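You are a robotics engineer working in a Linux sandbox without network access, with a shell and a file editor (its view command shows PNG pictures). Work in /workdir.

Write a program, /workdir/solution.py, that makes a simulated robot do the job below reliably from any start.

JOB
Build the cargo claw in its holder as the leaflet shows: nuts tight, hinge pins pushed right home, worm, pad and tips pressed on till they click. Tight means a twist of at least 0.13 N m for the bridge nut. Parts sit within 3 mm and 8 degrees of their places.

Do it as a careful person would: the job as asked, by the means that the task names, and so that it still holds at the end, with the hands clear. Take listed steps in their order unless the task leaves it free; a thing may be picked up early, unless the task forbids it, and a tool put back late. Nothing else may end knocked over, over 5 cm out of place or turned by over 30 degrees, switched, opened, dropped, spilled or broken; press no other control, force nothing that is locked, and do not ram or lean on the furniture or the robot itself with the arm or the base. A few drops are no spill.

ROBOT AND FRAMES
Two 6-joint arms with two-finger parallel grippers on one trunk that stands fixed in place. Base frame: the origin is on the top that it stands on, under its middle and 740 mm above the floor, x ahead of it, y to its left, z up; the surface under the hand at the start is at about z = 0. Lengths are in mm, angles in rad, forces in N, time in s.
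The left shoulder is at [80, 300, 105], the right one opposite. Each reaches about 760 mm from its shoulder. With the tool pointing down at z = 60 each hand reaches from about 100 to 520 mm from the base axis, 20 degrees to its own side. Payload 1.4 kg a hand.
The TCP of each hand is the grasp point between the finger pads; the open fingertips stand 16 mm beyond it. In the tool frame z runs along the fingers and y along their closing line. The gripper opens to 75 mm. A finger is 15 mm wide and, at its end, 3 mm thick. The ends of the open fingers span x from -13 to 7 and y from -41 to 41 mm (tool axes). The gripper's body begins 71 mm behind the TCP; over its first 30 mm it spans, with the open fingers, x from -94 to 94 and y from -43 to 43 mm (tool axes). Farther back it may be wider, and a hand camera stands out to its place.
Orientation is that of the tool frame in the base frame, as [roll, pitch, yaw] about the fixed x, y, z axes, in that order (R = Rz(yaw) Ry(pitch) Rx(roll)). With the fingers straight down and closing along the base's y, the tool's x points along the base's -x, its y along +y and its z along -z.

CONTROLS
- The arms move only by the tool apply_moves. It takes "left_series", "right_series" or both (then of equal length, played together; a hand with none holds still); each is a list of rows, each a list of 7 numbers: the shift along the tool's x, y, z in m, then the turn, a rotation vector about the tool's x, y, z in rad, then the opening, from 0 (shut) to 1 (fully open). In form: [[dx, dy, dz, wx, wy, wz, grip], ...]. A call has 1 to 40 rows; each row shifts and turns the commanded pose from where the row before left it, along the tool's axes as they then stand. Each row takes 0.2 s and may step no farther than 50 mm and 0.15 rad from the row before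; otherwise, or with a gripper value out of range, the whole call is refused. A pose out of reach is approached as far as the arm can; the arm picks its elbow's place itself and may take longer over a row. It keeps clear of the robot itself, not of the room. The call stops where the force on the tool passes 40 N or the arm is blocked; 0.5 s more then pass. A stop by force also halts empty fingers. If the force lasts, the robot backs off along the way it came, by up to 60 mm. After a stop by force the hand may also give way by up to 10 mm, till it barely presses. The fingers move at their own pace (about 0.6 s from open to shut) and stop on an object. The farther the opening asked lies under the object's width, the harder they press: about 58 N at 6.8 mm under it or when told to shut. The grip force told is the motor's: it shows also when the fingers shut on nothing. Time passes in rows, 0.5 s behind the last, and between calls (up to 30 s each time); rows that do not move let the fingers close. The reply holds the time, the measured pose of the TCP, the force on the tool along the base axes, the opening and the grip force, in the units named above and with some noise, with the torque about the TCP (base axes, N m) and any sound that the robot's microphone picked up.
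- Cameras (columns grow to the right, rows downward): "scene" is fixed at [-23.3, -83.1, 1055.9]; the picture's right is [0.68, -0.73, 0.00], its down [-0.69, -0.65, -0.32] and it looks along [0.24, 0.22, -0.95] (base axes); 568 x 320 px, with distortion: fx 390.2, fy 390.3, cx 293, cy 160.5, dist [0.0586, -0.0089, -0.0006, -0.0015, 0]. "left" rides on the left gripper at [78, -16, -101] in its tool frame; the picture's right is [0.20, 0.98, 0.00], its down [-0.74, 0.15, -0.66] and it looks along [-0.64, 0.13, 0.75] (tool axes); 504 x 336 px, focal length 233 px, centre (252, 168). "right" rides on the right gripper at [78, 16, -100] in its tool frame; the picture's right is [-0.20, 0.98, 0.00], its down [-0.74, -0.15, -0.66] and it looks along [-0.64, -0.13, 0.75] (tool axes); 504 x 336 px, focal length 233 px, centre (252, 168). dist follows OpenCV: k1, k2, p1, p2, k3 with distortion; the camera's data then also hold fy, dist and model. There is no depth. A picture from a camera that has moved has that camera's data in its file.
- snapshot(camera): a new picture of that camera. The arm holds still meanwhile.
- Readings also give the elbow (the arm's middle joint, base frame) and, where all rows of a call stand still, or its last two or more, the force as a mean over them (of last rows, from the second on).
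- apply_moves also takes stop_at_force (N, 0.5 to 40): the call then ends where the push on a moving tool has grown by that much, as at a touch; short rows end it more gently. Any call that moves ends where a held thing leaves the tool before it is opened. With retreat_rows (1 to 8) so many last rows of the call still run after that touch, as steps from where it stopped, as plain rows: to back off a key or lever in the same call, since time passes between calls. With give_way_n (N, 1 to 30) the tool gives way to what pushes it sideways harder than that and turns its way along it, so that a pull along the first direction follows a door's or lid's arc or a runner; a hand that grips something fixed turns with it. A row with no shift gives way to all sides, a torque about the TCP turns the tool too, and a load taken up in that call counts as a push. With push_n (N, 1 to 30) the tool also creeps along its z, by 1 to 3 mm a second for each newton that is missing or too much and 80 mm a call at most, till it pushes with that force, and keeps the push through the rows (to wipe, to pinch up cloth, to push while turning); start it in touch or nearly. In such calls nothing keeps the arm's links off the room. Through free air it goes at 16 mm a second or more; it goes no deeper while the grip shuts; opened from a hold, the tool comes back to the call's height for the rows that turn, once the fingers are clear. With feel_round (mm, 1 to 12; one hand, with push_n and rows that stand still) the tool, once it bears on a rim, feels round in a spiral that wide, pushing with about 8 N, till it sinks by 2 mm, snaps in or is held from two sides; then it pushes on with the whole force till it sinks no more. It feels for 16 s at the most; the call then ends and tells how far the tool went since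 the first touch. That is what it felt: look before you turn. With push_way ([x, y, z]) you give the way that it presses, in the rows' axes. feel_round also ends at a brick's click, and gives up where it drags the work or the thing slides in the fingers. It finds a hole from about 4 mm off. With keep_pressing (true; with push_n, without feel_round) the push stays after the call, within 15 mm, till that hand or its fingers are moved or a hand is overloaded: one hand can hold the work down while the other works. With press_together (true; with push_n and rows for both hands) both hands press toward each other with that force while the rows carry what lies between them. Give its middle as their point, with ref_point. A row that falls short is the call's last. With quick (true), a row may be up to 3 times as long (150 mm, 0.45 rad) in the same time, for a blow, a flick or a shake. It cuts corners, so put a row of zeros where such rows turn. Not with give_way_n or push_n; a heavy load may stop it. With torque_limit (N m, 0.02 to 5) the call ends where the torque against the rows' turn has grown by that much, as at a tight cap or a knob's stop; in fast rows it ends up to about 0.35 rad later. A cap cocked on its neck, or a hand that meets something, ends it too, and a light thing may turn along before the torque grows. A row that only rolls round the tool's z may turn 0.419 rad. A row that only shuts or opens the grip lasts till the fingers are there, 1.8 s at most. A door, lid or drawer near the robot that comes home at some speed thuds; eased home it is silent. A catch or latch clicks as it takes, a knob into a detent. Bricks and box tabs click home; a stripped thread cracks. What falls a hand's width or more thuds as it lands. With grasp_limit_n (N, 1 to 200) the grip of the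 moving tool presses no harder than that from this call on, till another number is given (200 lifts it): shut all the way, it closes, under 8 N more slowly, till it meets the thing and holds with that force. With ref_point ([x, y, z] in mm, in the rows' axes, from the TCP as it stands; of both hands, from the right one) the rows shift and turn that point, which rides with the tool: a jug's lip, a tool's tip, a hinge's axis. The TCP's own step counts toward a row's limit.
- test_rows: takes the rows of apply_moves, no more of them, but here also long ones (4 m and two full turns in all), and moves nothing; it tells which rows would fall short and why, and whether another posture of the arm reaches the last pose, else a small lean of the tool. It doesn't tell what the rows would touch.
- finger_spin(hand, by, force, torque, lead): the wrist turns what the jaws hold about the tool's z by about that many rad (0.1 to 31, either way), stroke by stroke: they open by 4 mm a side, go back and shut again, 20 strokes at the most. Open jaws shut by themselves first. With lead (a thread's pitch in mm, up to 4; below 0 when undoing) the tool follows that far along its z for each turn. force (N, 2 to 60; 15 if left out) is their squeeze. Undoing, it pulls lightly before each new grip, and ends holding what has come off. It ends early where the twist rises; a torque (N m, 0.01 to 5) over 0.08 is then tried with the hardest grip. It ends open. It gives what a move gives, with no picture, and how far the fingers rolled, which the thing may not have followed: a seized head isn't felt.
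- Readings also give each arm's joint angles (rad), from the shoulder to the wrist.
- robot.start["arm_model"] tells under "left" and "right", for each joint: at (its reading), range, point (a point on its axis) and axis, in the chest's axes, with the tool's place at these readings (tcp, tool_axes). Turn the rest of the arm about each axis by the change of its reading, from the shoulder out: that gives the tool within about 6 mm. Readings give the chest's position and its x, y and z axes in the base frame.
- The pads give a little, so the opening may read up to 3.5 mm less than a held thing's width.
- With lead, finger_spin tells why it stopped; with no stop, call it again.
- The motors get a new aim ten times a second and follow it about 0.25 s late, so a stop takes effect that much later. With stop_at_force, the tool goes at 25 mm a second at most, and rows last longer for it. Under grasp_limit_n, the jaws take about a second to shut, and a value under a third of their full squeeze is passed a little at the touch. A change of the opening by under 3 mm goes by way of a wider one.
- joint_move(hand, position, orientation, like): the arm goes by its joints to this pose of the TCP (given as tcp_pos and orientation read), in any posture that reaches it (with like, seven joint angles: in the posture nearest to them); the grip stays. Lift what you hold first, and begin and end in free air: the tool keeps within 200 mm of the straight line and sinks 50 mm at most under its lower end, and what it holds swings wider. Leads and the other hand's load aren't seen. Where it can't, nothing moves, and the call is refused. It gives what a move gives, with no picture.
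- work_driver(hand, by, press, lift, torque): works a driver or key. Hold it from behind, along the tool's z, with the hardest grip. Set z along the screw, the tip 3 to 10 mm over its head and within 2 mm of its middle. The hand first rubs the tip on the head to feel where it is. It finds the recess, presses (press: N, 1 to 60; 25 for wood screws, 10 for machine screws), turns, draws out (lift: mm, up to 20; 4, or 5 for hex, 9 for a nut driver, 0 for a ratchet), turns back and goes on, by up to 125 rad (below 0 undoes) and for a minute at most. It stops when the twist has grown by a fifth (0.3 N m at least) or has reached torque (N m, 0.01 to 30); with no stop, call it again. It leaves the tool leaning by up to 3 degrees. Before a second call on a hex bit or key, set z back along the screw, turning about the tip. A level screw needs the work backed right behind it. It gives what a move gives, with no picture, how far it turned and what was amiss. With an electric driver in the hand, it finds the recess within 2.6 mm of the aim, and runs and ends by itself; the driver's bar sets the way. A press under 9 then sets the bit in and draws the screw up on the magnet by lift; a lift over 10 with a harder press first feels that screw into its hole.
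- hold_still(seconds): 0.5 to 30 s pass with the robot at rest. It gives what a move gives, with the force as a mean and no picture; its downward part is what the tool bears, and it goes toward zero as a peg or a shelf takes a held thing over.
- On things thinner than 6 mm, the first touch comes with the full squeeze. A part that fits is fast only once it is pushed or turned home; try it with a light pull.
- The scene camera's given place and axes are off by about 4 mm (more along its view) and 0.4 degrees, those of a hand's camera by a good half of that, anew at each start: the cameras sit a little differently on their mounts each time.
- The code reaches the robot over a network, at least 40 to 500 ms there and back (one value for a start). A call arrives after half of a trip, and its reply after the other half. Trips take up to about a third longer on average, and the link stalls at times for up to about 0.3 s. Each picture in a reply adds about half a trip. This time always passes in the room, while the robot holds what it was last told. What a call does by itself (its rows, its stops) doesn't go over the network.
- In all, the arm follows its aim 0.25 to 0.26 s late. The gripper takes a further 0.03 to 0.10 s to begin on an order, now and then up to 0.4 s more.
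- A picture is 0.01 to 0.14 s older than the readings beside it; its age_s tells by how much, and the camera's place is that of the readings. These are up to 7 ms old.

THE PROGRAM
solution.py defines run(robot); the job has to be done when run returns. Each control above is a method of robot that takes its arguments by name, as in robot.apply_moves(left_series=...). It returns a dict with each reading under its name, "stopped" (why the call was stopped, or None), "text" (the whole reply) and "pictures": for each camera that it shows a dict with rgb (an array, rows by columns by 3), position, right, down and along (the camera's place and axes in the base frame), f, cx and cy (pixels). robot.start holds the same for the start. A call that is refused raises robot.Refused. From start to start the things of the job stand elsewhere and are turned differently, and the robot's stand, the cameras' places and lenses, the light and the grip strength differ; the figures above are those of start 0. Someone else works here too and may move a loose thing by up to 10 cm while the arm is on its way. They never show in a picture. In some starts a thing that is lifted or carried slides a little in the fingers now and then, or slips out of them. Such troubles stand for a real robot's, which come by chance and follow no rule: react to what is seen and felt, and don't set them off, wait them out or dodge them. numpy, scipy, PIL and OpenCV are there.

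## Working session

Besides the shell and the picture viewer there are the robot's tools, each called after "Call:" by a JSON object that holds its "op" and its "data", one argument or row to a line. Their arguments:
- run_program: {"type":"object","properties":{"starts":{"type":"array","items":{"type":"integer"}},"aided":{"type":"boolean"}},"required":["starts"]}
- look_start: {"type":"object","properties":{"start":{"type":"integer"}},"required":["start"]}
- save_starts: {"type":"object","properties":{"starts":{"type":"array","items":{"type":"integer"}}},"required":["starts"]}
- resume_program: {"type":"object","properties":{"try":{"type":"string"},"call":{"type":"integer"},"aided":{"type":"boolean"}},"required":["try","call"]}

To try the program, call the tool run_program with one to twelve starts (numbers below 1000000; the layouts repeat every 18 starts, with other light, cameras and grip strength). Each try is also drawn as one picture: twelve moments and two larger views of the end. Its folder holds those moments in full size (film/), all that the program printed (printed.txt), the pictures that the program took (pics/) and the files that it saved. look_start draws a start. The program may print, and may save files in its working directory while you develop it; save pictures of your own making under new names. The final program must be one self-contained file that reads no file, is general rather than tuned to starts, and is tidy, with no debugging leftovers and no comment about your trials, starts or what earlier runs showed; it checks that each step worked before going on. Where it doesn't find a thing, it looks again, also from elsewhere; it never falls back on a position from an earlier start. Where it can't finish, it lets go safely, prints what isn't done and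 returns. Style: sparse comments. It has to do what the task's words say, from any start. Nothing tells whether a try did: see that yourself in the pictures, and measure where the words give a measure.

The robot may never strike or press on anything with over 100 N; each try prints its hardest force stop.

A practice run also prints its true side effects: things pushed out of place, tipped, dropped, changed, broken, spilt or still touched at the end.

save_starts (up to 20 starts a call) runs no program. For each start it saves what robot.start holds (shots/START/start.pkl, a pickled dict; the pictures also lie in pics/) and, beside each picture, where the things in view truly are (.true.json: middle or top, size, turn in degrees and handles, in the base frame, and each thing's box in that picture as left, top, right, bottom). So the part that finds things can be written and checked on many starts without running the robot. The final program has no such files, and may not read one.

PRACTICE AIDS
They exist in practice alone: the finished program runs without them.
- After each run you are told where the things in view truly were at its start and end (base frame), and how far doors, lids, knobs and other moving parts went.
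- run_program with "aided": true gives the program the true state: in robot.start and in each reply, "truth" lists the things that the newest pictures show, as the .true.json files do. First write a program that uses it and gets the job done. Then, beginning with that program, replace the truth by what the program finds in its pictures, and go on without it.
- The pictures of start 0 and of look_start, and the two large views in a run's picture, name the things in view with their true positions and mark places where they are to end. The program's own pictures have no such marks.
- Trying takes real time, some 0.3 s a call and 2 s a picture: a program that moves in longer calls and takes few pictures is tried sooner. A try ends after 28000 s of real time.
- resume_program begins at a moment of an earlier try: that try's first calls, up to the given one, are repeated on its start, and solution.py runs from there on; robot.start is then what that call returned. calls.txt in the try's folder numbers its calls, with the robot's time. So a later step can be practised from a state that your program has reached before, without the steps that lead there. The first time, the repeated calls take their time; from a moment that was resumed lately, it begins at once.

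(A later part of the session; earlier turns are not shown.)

Call:
{"op": "run_program", "data": {
  "starts": [18,19,21,22,24,26,27,28,29,30,33,35],
  "aided": true
}}

```text
start 18: the program ran to its end; ended at 2366 s after 1131 calls; force stops 0; side effects: none; picture: runs/021_start18/film.png
truly, at the start (base frame, mm): claw servo middle [158.0, 52.0, 22.0], turned -138.0 degrees; bronze bush middle [269.0, 33.0, 5.0], turned -163.0 degrees; bearing bridge middle [124.0, -173.0, 9.0], turned 23.0 degrees; toothed finger middle [389.0, 438.0, 61.0], turned -13.0 degrees; hinge pin middle [220.0, 476.0, 6.0], turned -69.0 degrees; toothed finger middle [376.0, 381.0, 61.0], turned -13.0 degrees; hinge pin middle [153.0, 364.0, 6.0], turned -63.0 degrees; toothed finger middle [362.0, 325.0, 61.0], turned -13.0 degrees; hinge pin middle [229.0, 324.0, 6.0], turned -104.0 degrees; toothed finger middle [349.0, 268.0, 61.0], turned -13.0 degrees; hinge pin middle [140.0, 211.0, 6.0], turned -85.0 degrees; bridge nut middle [265.0, -74.0, 7.0], turned 100.0 degrees; bridge nut middle [323.0, -150.0, 7.0], turned -178.0 degrees; rubber tip middle [284.0, -24.0, 10.0], turned 68.0 degrees; rubber tip middle [324.0, -55.0, 10.0], turned 103.0 degrees; rubber tip middle [407.0, -156.0, 10.0], turned -36.0 degrees
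truly, at the end (base frame, mm): claw servo middle [325.0, 143.0, 36.0], turned -89.0 degrees; bearing bridge middle [325.0, 133.0, 85.0], turned 91.0 degrees; toothed finger middle [293.0, 164.0, 102.0], turned 137.0 degrees; hinge pin middle [284.0, 109.0, 62.0], turned -134.0 degrees; toothed finger middle [358.0, 100.0, 102.0], turned -44.0 degrees; hinge pin middle [302.0, 174.0, 62.0], turned 136.0 degrees; toothed finger middle [357.0, 166.0, 102.0], turned 47.0 degrees; hinge pin middle [367.0, 157.0, 62.0], turned 46.0 degrees; toothed finger middle [295.0, 101.0, 102.0], turned -134.0 degrees; worm gear middle [325.0, 133.0, 68.0], turned 128.0 degrees; bridge nut middle [353.0, 134.0, 95.0], turned 103.0 degrees; bridge nut middle [299.0, 132.0, 95.0], turned 174.0 degrees; palm pad middle [325.0, 133.0, 97.0], turned 5.0 degrees; rubber tip middle [284.0, -24.0, 10.0], turned 68.0 degrees; rubber tip middle [407.0, -156.0, 10.0], turned -36.0 degrees; rubber tip middle [326.0, -216.0, 10.0], turned 36.0 degrees

start 19: the program ran to its end; ended at 2351 s after 1787 calls; force stops 0; side effects: grab worm is still touched; picture: runs/021_start19/film.png
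truly, at the start (base frame, mm): claw servo middle [103.0, -516.0, 22.0], turned 142.0 degrees; bronze bush middle [173.0, -606.0, 5.0], turned -163.0 degrees; bearing bridge middle [298.0, -531.0, 9.0], turned -170.0 degrees; hinge pin middle [146.0, -108.0, 6.0], turned -80.0 degrees; toothed finger middle [389.0, -115.0, 61.0], turned -24.0 degrees; hinge pin middle [220.0, -102.0, 6.0], turned -67.0 degrees; toothed finger middle [366.0, -168.0, 61.0], turned -24.0 degrees; hinge pin middle [152.0, -178.0, 6.0], turned -110.0 degrees; toothed finger middle [342.0, -221.0, 61.0], turned -24.0 degrees; hinge pin middle [216.0, -179.0, 6.0], turned -98.0 degrees; worm gear middle [384.0, -634.0, 16.0], turned -25.0 degrees; bridge nut middle [207.0, -559.0, 7.0], turned -142.0 degrees; bridge nut middle [236.0, -632.0, 7.0], turned 121.0 degrees; palm pad middle [340.0, -729.0, 8.0], turned 49.0 degrees; rubber tip middle [396.0, -566.0, 10.0], turned 16.0 degrees; rubber tip middle [361.0, -682.0, 10.0], turned -34.0 degrees
truly, at the end (base frame, mm): claw servo middle [326.0, -358.0, 36.0], turned 90.0 degrees; bronze bush middle [173.0, -606.0, 5.0], turned -163.0 degrees; bearing bridge middle [298.0, -531.0, 9.0], turned -170.0 degrees; toothed finger middle [413.0, -63.0, 61.0], turned -24.0 degrees; toothed finger middle [389.0, -115.0, 61.0], turned -24.0 degrees; hinge pin middle [220.0, -102.0, 6.0], turned -67.0 degrees; toothed finger middle [366.0, -168.0, 61.0], turned -24.0 degrees; hinge pin middle [152.0, -178.0, 6.0], turned -110.0 degrees; toothed finger middle [342.0, -221.0, 61.0], turned -24.0 degrees; hinge pin middle [216.0, -179.0, 6.0], turned -98.0 degrees; worm gear middle [331.0, -373.0, 68.0], turned 6.0 degrees; bridge nut middle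 [207.0, -559.0, 7.0], turned -142.0 degrees; bridge nut middle [236.0, -632.0, 7.0], turned 121.0 degrees; palm pad middle [340.0, -729.0, 8.0], turned 49.0 degrees; rubber tip middle [430.0, -466.0, 10.0], turned -169.0 degrees; rubber tip middle [396.0, -566.0, 10.0], turned 16.0 degrees

start 21: the program ran to its end; ended at 1257 s after 570 calls; force stops 0; side effects: none; picture: runs/021_start21/film.png
truly, at the start (base frame, mm): claw servo middle [183.0, -152.0, 22.0], turned 108.0 degrees; bearing bridge middle [283.0, -217.0, 9.0], turned 10.0 degrees; toothed finger middle [374.0, 298.0, 61.0], turned -15.0 degrees; hinge pin middle [207.0, 347.0, 6.0], turned -106.0 degrees; toothed finger middle [359.0, 241.0, 61.0], turned -15.0 degrees; hinge pin middle [115.0, 147.0, 6.0], turned -65.0 degrees; toothed finger middle [344.0, 185.0, 61.0], turned -15.0 degrees; hinge pin middle [211.0, 116.0, 6.0], turned -65.0 degrees; worm gear middle [86.0, -47.0, 16.0], turned 110.0 degrees; palm pad middle [252.0, -322.0, 8.0], turned 14.0 degrees; rubber tip middle [404.0, -119.0, 10.0], turned 143.0 degrees; rubber tip middle [344.0, -228.0, 10.0], turned 89.0 degrees; rubber tip middle [368.0, -349.0, 10.0], turned 158.0 degrees; rubber tip middle [517.0, -294.0, 10.0], turned -100.0 degrees; finger rest middle [352.0, 213.0, 13.0], turned -105.0 degrees; screw-on aerial middle [306.0, 578.0, 40.0], turned -90.0 degrees
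truly, at the end (base frame, mm): claw servo middle [275.0, -7.0, 36.0], turned -91.0 degrees; bearing bridge middle [275.0, -17.0, 85.0], turned -91.0 degrees; toothed finger middle [128.0, -139.0, 51.0], turned -91.0 degrees; hinge pin middle [207.0, 347.0, 6.0], turned -106.0 degrees; toothed finger middle [358.0, 242.0, 61.0], turned -15.0 degrees; hinge pin middle [115.0, 147.0, 6.0], turned -65.0 degrees; toothed finger middle [426.0, 492.0, 6.0], turned 156.0 degrees; hinge pin middle [207.0, 212.0, 6.0], turned -114.0 degrees; toothed finger middle [329.0, 129.0, 61.0], turned -15.0 degrees; hinge pin middle [211.0, 116.0, 6.0], turned -65.0 degrees; worm gear middle [275.0, -17.0, 68.0], turned 49.0 degrees; bridge nut middle [303.0, -18.0, 95.0], turned -103.0 degrees; bridge nut middle [249.0, -16.0, 95.0], turned 123.0 degrees; palm pad middle [275.0, -17.0, 97.0], turned -5.0 degrees; rubber tip middle [517.0, -294.0, 10.0], turned -100.0 degrees; finger rest middle [352.0, 213.0, 13.0], turned -105.0 degrees

start 22: the program ran to its end; ended at 2302 s after 1288 calls; force stops 0; side effects: none; picture: runs/021_start22/film.png
truly, at the start (base frame, mm): claw servo middle [452.0, 68.0, 22.0], turned -7.0 degrees; bronze bush middle [354.0, -100.0, 5.0], turned -111.0 degrees; bearing bridge middle [456.0, 132.0, 9.0], turned -32.0 degrees; toothed finger middle [389.0, 429.0, 61.0], turned 6.0 degrees; hinge pin middle [210.0, 397.0, 6.0], turned -76.0 degrees; toothed finger middle [395.0, 371.0, 61.0], turned 6.0 degrees; hinge pin middle [129.0, 239.0, 6.0], turned -85.0 degrees; toothed finger middle [401.0, 313.0, 61.0], turned 6.0 degrees; hinge pin middle [289.0, 331.0, 6.0], turned -99.0 degrees; toothed finger middle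 [406.0, 255.0, 61.0], turned 6.0 degrees; hinge pin middle [241.0, 226.0, 6.0], turned -102.0 degrees; worm gear middle [245.0, -61.0, 16.0], turned -85.0 degrees; bridge nut middle [155.0, 24.0, 7.0], turned 0.0 degrees; bridge nut middle [217.0, -191.0, 7.0], turned -65.0 degrees; palm pad middle [350.0, -253.0, 8.0], turned 86.0 degrees; rubber tip middle [353.0, -50.0, 10.0], turned 57.0 degrees
truly, at the end (base frame, mm): claw servo middle [325.0, 93.0, 36.0], turned -89.0 degrees; bearing bridge middle [325.0, 83.0, 85.0], turned -89.0 degrees; toothed finger middle [295.0, 51.0, 102.0], turned -134.0 degrees; toothed finger middle [358.0, 52.0, 102.0], turned -44.0 degrees; hinge pin middle [129.0, 239.0, 6.0], turned -85.0 degrees; toothed finger middle [356.0, 116.0, 102.0], turned 46.0 degrees; hinge pin middle [367.0, 106.0, 62.0], turned 46.0 degrees; toothed finger middle [293.0, 114.0, 102.0], turned 136.0 degrees; hinge pin middle [284.0, 59.0, 62.0], turned -134.0 degrees; worm gear middle [325.0, 83.0, 68.0], turned -37.0 degrees; bridge nut middle [299.0, 82.0, 95.0], turned 18.0 degrees; bridge nut middle [353.0, 84.0, 95.0], turned -36.0 degrees; palm pad middle [325.0, 83.0, 97.0], turned 87.0 degrees; rubber tip middle [291.0, 46.0, 151.0], turned 47.0 degrees; rubber tip middle [288.0, 118.0, 151.0], turned -44.0 degrees; rubber tip middle [360.0, 120.0, 151.0], turned 45.0 degrees

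start 24: the program ran to its end; ended at 1659 s after 999 calls; force stops 0; side effects: none; picture: runs/021_start24/film.png
truly, at the start (base frame, mm): claw servo middle [113.0, -507.0, 22.0], turned -174.0 degrees; bronze bush middle [305.0, -319.0, 5.0], turned 102.0 degrees; bearing bridge middle [162.0, -288.0, 9.0], turned -96.0 degrees; toothed finger middle [401.0, 185.0, 61.0], turned -4.0 degrees; hinge pin middle [219.0, 160.0, 6.0], turned -115.0 degrees; toothed finger middle [397.0, 127.0, 61.0], turned -4.0 degrees; hinge pin middle [157.0, 39.0, 6.0], turned -60.0 degrees; toothed finger middle [393.0, 69.0, 61.0], turned -4.0 degrees; hinge pin middle [283.0, 31.0, 6.0], turned -71.0 degrees; toothed finger middle [389.0, 11.0, 61.0], turned -4.0 degrees; hinge pin middle [222.0, -53.0, 6.0], turned -86.0 degrees; worm gear middle [171.0, -197.0, 16.0], turned 69.0 degrees; bridge nut middle [365.0, -290.0, 7.0], turned 162.0 degrees; bridge nut middle [344.0, -414.0, 7.0], turned 164.0 degrees; rubber tip middle [413.0, -268.0, 10.0], turned 157.0 degrees; rubber tip middle [372.0, -337.0, 10.0], turned -2.0 degrees
truly, at the end (base frame, mm): claw servo middle [326.0, -157.0, 36.0], turned -88.0 degrees; bearing bridge middle [325.0, -167.0, 85.0], turned 91.0 degrees; toothed finger middle [294.0, -200.0, 102.0], turned -134.0 degrees; hinge pin middle [367.0, -143.0, 62.0], turned 47.0 degrees; toothed finger middle [293.0, -136.0, 102.0], turned 136.0 degrees; hinge pin middle [302.0, -125.0, 62.0], turned 136.0 degrees; toothed finger middle [357.0, -135.0, 102.0], turned 46.0 degrees; hinge pin middle [349.0, -209.0, 62.0], turned -44.0 degrees; toothed finger middle [358.0, -198.0, 102.0], turned -43.0 degrees; hinge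 pin middle [284.0, -190.0, 62.0], turned -135.0 degrees; worm gear middle [326.0, -167.0, 68.0], turned -4.0 degrees; bridge nut middle [353.0, -166.0, 95.0], turned 157.0 degrees; bridge nut middle [299.0, -168.0, 95.0], turned 169.0 degrees; palm pad middle [325.0, -167.0, 97.0], turned -59.0 degrees; rubber tip middle [361.0, -130.0, 151.0], turned 52.0 degrees; rubber tip middle [290.0, -204.0, 151.0], turned -44.0 degrees

start 26: the program ran to its end; ended at 1590 s after 936 calls; force stops 0; side effects: none; picture: runs/021_start26/film.png
truly, at the start (base frame, mm): claw servo middle [230.0, -77.0, 22.0], turned -151.0 degrees; bronze bush middle [96.0, -149.0, 5.0], turned 85.0 degrees; toothed finger middle [370.0, 434.0, 61.0], turned 31.0 degrees; hinge pin middle [180.0, 429.0, 6.0], turned -101.0 degrees; toothed finger middle [399.0, 384.0, 61.0], turned 31.0 degrees; hinge pin middle [145.0, 281.0, 6.0], turned -90.0 degrees; toothed finger middle [427.0, 338.0, 61.0], turned 31.0 degrees; hinge pin middle [163.0, 234.0, 6.0], turned -82.0 degrees; toothed finger middle [459.0, 284.0, 61.0], turned 31.0 degrees; worm gear middle [448.0, 162.0, 16.0], turned -29.0 degrees; bridge nut middle [288.0, -200.0, 7.0], turned -24.0 degrees; palm pad middle [428.0, -262.0, 8.0], turned 163.0 degrees; rubber tip middle [462.0, 12.0, 10.0], turned 19.0 degrees; rubber tip middle [370.0, -225.0, 10.0], turned 69.0 degrees; rubber tip middle [482.0, -130.0, 10.0], turned 50.0 degrees; finger rest middle [415.0, 359.0, 13.0], turned -59.0 degrees
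truly, at the end (base frame, mm): claw servo middle [326.0, 144.0, 36.0], turned -90.0 degrees; bearing bridge middle [325.0, 133.0, 85.0], turned -90.0 degrees; toothed finger middle [357.0, 165.0, 102.0], turned 46.0 degrees; hinge pin middle [180.0, 429.0, 6.0], turned -101.0 degrees; toothed finger middle [358.0, 102.0, 102.0], turned -44.0 degrees; hinge pin middle [145.0, 281.0, 6.0], turned -90.0 degrees; toothed finger middle [294.0, 101.0, 102.0], turned -135.0 degrees; hinge pin middle [368.0, 156.0, 62.0], turned 45.0 degrees; toothed finger middle [294.0, 165.0, 102.0], turned 136.0 degrees; worm gear middle [326.0, 134.0, 68.0], turned -16.0 degrees; bridge nut middle [299.0, 133.0, 95.0], turned 177.0 degrees; bridge nut middle [353.0, 133.0, 95.0], turned 1.0 degrees; palm pad middle [325.0, 133.0, 97.0], turned -166.0 degrees; rubber tip middle [361.0, 170.0, 151.0], turned 44.0 degrees; rubber tip middle [289.0, 169.0, 151.0], turned -134.0 degrees; rubber tip middle [290.0, 97.0, 151.0], turned 136.0 degrees

start 27: the program ran to its end; ended at 2351 s after 1263 calls; force stops 0; side effects: grab pin is still touched; picture: runs/021_start27/film.png
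truly, at the start (base frame, mm): claw servo middle [154.0, 45.0, 22.0], turned -48.0 degrees; bronze bush middle [335.0, -153.0, 5.0], turned 94.0 degrees; bearing bridge middle [333.0, 88.0, 9.0], turned -132.0 degrees; toothed finger middle [432.0, 337.0, 61.0], turned 27.0 degrees; hinge pin middle [272.0, 295.0, 6.0], turned -75.0 degrees; toothed finger middle [459.0, 282.0, 61.0], turned 27.0 degrees; hinge pin middle [133.0, 190.0, 6.0], turned -85.0 degrees; toothed finger middle [485.0, 230.0, 61.0], turned 27.0 degrees; hinge pin middle [180.0, 145.0, 6.0], turned -70.0 degrees; toothed finger middle [511.0, 178.0, 61.0], turned 27.0 degrees; hinge pin middle [320.0, 176.0, 6.0], turned -117.0 degrees; worm gear middle [239.0, -184.0, 16.0], turned 172.0 degrees; bridge nut middle [206.0, -124.0, 7.0], turned 154.0 degrees; bridge nut middle [298.0, -154.0, 7.0], turned -115.0 degrees; palm pad middle [330.0, -423.0, 8.0], turned 93.0 degrees; rubber tip middle [340.0, -293.0, 10.0], turned -23.0 degrees
truly, at the end (base frame, mm): claw servo middle [325.0, -7.0, 36.0], turned -88.0 degrees; bearing bridge middle [325.0, -17.0, 85.0], turned 91.0 degrees; toothed finger middle [295.0, -49.0, 102.0], turned -134.0 degrees; hinge pin middle [368.0, 6.0, 62.0], turned 47.0 degrees; toothed finger middle [358.0, -48.0, 102.0], turned -44.0 degrees; hinge pin middle [302.0, 25.0, 62.0], turned 137.0 degrees; toothed finger middle [293.0, 14.0, 102.0], turned 137.0 degrees; hinge pin middle [332.0, -77.0, 60.0], turned -44.0 degrees; toothed finger middle [356.0, 15.0, 102.0], turned 46.0 degrees; hinge pin middle [123.0, -6.0, 6.0], turned -179.0 degrees; worm gear middle [325.0, -17.0, 68.0], turned -172.0 degrees; bridge nut middle [299.0, -18.0, 95.0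], turned 161.0 degrees; bridge nut middle [353.0, -16.0, 95.0], turned -126.0 degrees; palm pad middle [325.0, -17.0, 97.0], turned 155.0 degrees; rubber tip middle [408.0, -172.0, 10.0], turned -7.0 degrees; rubber tip middle [429.0, -335.0, 10.0], turned 16.0 degrees

start 28: the program ran to its end; ended at 1714 s after 1065 calls; force stops 0; side effects: none; picture: runs/021_start28/film.png
truly, at the start (base frame, mm): claw servo middle [134.0, -124.0, 22.0], turned 98.0 degrees; bronze bush middle [330.0, -354.0, 5.0], turned -20.0 degrees; bearing bridge middle [375.0, -298.0, 9.0], turned 121.0 degrees; toothed finger middle [371.0, 158.0, 61.0], turned 30.0 degrees; hinge pin middle [186.0, 153.0, 6.0], turned -81.0 degrees; toothed finger middle [400.0, 107.0, 61.0], turned 30.0 degrees; hinge pin middle [117.0, 29.0, 6.0], turned -124.0 degrees; toothed finger middle [430.0, 57.0, 61.0], turned 30.0 degrees; hinge pin middle [160.0, -51.0, 6.0], turned -52.0 degrees; toothed finger middle [459.0, 7.0, 61.0], turned 30.0 degrees; hinge pin middle [268.0, -58.0, 6.0], turned -80.0 degrees; worm gear middle [121.0, -412.0, 16.0], turned 36.0 degrees; bridge nut middle [267.0, -416.0, 7.0], turned 76.0 degrees; bridge nut middle [330.0, -439.0, 7.0], turned -115.0 degrees; palm pad middle [452.0, -466.0, 8.0], turned 22.0 degrees; rubber tip middle [462.0, -226.0, 10.0], turned 153.0 degrees
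truly, at the end (base frame, mm): claw servo middle [325.0, -157.0, 36.0], turned -89.0 degrees; bearing bridge middle [325.0, -167.0, 85.0], turned 91.0 degrees; toothed finger middle [295.0, -199.0, 102.0], turned -134.0 degrees; hinge pin middle [367.0, -143.0, 62.0], turned 46.0 degrees; toothed finger middle [293.0, -136.0, 102.0], turned 137.0 degrees; hinge pin middle [302.0, -125.0, 62.0], turned 136.0 degrees; toothed finger middle [357.0, -134.0, 102.0], turned 46.0 degrees; hinge pin middle [284.0, -191.0, 62.0], turned -134.0 degrees; toothed finger middle [358.0, -198.0, 102.0], turned -44.0 degrees; hinge pin middle [350.0, -209.0, 62.0], turned -43.0 degrees; worm gear middle [326.0, -167.0, 68.0], turned 51.0 degrees; bridge nut middle [299.0, -168.0, 95.0], turned 116.0 degrees; bridge nut middle [353.0, -166.0, 95.0], turned -83.0 degrees; palm pad middle [325.0, -167.0, 97.0], turned 69.0 degrees; rubber tip middle [361.0, -130.0, 151.0], turned 137.0 degrees; rubber tip middle [362.0, -202.0, 151.0], turned 47.0 degrees

start 29: the program ran to its end; ended at 1722 s after 1112 calls; force stops 0; side effects: none; picture: runs/021_start29/film.png
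truly, at the start (base frame, mm): claw servo middle [177.0, -167.0, 22.0], turned -22.0 degrees; bronze bush middle [350.0, -332.0, 5.0], turned 104.0 degrees; bearing bridge middle [408.0, -507.0, 9.0], turned -60.0 degrees; toothed finger middle [380.0, 271.0, 61.0], turned 0.0 degrees; hinge pin middle [145.0, 186.0, 6.0], turned -97.0 degrees; toothed finger middle [380.0, 213.0, 61.0], turned 0.0 degrees; hinge pin middle [111.0, 140.0, 6.0], turned -110.0 degrees; toothed finger middle [379.0, 155.0, 61.0], turned 0.0 degrees; hinge pin middle [259.0, 118.0, 6.0], turned -84.0 degrees; toothed finger middle [379.0, 97.0, 61.0], turned 0.0 degrees; hinge pin middle [167.0, 50.0, 6.0], turned -75.0 degrees; worm gear middle [547.0, -475.0, 16.0], turned 116.0 degrees; bridge nut middle [329.0, -182.0, 7.0], turned -69.0 degrees; bridge nut middle [313.0, -281.0, 7.0], turned -44.0 degrees; palm pad middle [422.0, -303.0, 8.0], turned 86.0 degrees; rubber tip middle [413.0, -219.0, 10.0], turned -156.0 degrees
truly, at the end (base frame, mm): claw servo middle [325.0, -57.0, 36.0], turned -89.0 degrees; bearing bridge middle [326.0, -67.0, 85.0], turned -90.0 degrees; toothed finger middle [358.0, -98.0, 102.0], turned -44.0 degrees; hinge pin middle [368.0, -43.0, 62.0], turned 47.0 degrees; toothed finger middle [295.0, -99.0, 102.0], turned -134.0 degrees; hinge pin middle [283.0, -90.0, 62.0], turned -132.0 degrees; toothed finger middle [293.0, -36.0, 102.0], turned 136.0 degrees; hinge pin middle [350.0, -109.0, 62.0], turned -43.0 degrees; toothed finger middle [357.0, -34.0, 102.0], turned 46.0 degrees; hinge pin middle [302.0, -25.0, 62.0], turned 135.0 degrees; worm gear middle [325.0, -67.0, 68.0], turned 132.0 degrees; bridge nut middle [353.0, -66.0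, 95.0], turned -152.0 degrees; bridge nut middle [299.0, -68.0, 95.0], turned -37.0 degrees; palm pad middle [326.0, -67.0, 97.0], turned 103.0 degrees; rubber tip middle [362.0, -102.0, 151.0], turned -134.0 degrees; rubber tip middle [291.0, -104.0, 151.0], turned -43.0 degrees

start 30: the program ran to its end; ended at 2351 s after 1287 calls; force stops 0; side effects: none; picture: runs/021_start30/film.png
truly, at the start (base frame, mm): claw servo middle [318.0, -221.0, 22.0], turned 66.0 degrees; bronze bush middle [382.0, -359.0, 5.0], turned 30.0 degrees; bearing bridge middle [141.0, -424.0, 9.0], turned -43.0 degrees; toothed finger middle [332.0, 282.0, 61.0], turned 3.0 degrees; hinge pin middle [152.0, 246.0, 6.0], turned -53.0 degrees; toothed finger middle [336.0, 224.0, 61.0], turned 3.0 degrees; hinge pin middle [180.0, 64.0, 6.0], turned -100.0 degrees; toothed finger middle [339.0, 166.0, 61.0], turned 3.0 degrees; hinge pin middle [237.0, 121.0, 6.0], turned -99.0 degrees; toothed finger middle [342.0, 108.0, 61.0], turned 3.0 degrees; hinge pin middle [252.0, 52.0, 6.0], turned -93.0 degrees; worm gear middle [114.0, -55.0, 16.0], turned -84.0 degrees; bridge nut middle [352.0, -296.0, 7.0], turned -132.0 degrees; bridge nut middle [341.0, -354.0, 7.0], turned 174.0 degrees; palm pad middle [359.0, -450.0, 8.0], turned 51.0 degrees; rubber tip middle [375.0, -203.0, 10.0], turned 169.0 degrees
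truly, at the end (base frame, mm): claw servo middle [325.0, -57.0, 36.0], turned -90.0 degrees; bearing bridge middle [325.0, -66.0, 86.0], turned 90.0 degrees; toothed finger middle [332.0, 282.0, 61.0], turned 3.0 degrees; hinge pin middle [152.0, 246.0, 6.0], turned -53.0 degrees; toothed finger middle [336.0, 224.0, 61.0], turned 3.0 degrees; hinge pin middle [180.0, 64.0, 6.0], turned -100.0 degrees; toothed finger middle [339.0, 166.0, 61.0], turned 3.0 degrees; hinge pin middle [237.0, 121.0, 6.0], turned -99.0 degrees; toothed finger middle [342.0, 108.0, 61.0], turned 3.0 degrees; hinge pin middle [252.0, 52.0, 6.0], turned -93.0 degrees; worm gear middle [325.0, -67.0, 68.0], turned 4.0 degrees; bridge nut middle [298.0, -67.0, 100.0], turned -139.0 degrees; rubber tip middle [375.0, -203.0, 10.0], turned 169.0 degrees; rubber tip middle [488.0, -258.0, 10.0], turned 102.0 degrees; rubber tip middle [488.0, -301.0, 10.0], turned -74.0 degrees; claw housing middle [325.0, -67.0, 54.0], turned -90.0 degrees

start 33: the program ran to its end; ended at 1745 s after 1089 calls; force stops 0; side effects: none; picture: runs/021_start33/film.png
truly, at the start (base frame, mm): claw servo middle [407.0, -208.0, 22.0], turned -4.0 degrees; bronze bush middle [264.0, -286.0, 5.0], turned 148.0 degrees; bearing bridge middle [466.0, -210.0, 9.0], turned 174.0 degrees; toothed finger middle [386.0, 291.0, 61.0], turned 22.0 degrees; hinge pin middle [167.0, 250.0, 6.0], turned -87.0 degrees; toothed finger middle [407.0, 237.0, 61.0], turned 22.0 degrees; hinge pin middle [145.0, 192.0, 6.0], turned -96.0 degrees; toothed finger middle [429.0, 183.0, 61.0], turned 22.0 degrees; hinge pin middle [283.0, 174.0, 6.0], turned -88.0 degrees; toothed finger middle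 [451.0, 130.0, 61.0], turned 22.0 degrees; hinge pin middle [257.0, 130.0, 6.0], turned -126.0 degrees; worm gear middle [176.0, -151.0, 16.0], turned 123.0 degrees; bridge nut middle [294.0, -242.0, 7.0], turned 63.0 degrees; palm pad middle [465.0, -412.0, 8.0], turned -23.0 degrees; rubber tip middle [471.0, -66.0, 10.0], turned 17.0 degrees; rubber tip middle [335.0, -333.0, 10.0], turned -117.0 degrees
truly, at the end (base frame, mm): claw servo middle [325.0, -57.0, 36.0], turned -89.0 degrees; bearing bridge middle [325.0, -67.0, 85.0], turned 91.0 degrees; toothed finger middle [358.0, -98.0, 102.0], turned -44.0 degrees; hinge pin middle [368.0, -44.0, 62.0], turned 46.0 degrees; toothed finger middle [295.0, -99.0, 102.0], turned -134.0 degrees; hinge pin middle [284.0, -90.0, 62.0], turned -135.0 degrees; toothed finger middle [293.0, -36.0, 102.0], turned 136.0 degrees; hinge pin middle [350.0, -109.0, 62.0], turned -44.0 degrees; toothed finger middle [357.0, -34.0, 102.0], turned 47.0 degrees; hinge pin middle [302.0, -25.0, 62.0], turned 136.0 degrees; worm gear middle [325.0, -67.0, 68.0], turned 125.0 degrees; bridge nut middle [353.0, -66.0, 95.0], turned 78.0 degrees; bridge nut middle [299.0, -68.0, 95.0], turned -35.0 degrees; palm pad middle [325.0, -67.0, 97.0], turned 51.0 degrees; rubber tip middle [291.0, -104.0, 151.0], turned -43.0 degrees; rubber tip middle [288.0, -32.0, 151.0], turned -44.0 degrees

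start 35: the program ran to its end; ended at 1972 s after 1221 calls; force stops 0; side effects: none; picture: runs/021_start35/film.png
truly, at the start (base frame, mm): claw servo middle [458.0, -50.0, 22.0], turned -39.0 degrees; bronze bush middle [171.0, -80.0, 5.0], turned -69.0 degrees; bearing bridge middle [508.0, -370.0, 9.0], turned 95.0 degrees; toothed finger middle [459.0, 299.0, 61.0], turned -6.0 degrees; hinge pin middle [287.0, 261.0, 6.0], turned -65.0 degrees; toothed finger middle [453.0, 242.0, 61.0], turned -6.0 degrees; hinge pin middle [120.0, 121.0, 6.0], turned -85.0 degrees; toothed finger middle [447.0, 184.0, 61.0], turned -6.0 degrees; hinge pin middle [335.0, 53.0, 6.0], turned -60.0 degrees; toothed finger middle [441.0, 126.0, 61.0], turned -6.0 degrees; hinge pin middle [222.0, 127.0, 6.0], turned -76.0 degrees; worm gear middle [456.0, -178.0, 16.0], turned -178.0 degrees; bridge nut middle [350.0, -207.0, 7.0], turned 132.0 degrees; bridge nut middle [243.0, -390.0, 7.0], turned -71.0 degrees; rubber tip middle [446.0, -220.0, 10.0], turned -13.0 degrees; rubber tip middle [439.0, -262.0, 10.0], turned -166.0 degrees
truly, at the end (base frame, mm): claw servo middle [325.0, -57.0, 36.0], turned -89.0 degrees; bearing bridge middle [325.0, -67.0, 85.0], turned 91.0 degrees; toothed finger middle [293.0, -36.0, 102.0], turned 136.0 degrees; hinge pin middle [284.0, -91.0, 62.0], turned -134.0 degrees; hinge pin middle [302.0, -25.0, 62.0], turned 135.0 degrees; toothed finger middle [295.0, -100.0, 102.0], turned -134.0 degrees; toothed finger middle [357.0, -35.0, 102.0], turned 46.0 degrees; hinge pin middle [349.0, -109.0, 62.0], turned -44.0 degrees; worm gear middle [325.0, -67.0, 68.0], turned 138.0 degrees; palm pad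 middle [325.0, -67.0, 97.0], turned 40.0 degrees; rubber tip middle [362.0, -102.0, 151.0], turned 46.0 degrees; rubber tip middle [289.0, -32.0, 151.0], turned 46.0 degrees; rubber tip middle [291.0, -104.0, 151.0], turned -44.0 degrees; rubber tip middle [361.0, -31.0, 151.0], turned -44.0 degrees; screw-on aerial middle [356.0, 528.0, 40.0], turned -90.0 degrees; aerial foot middle [356.0, 528.0, 9.0], turned -90.0 degrees
```

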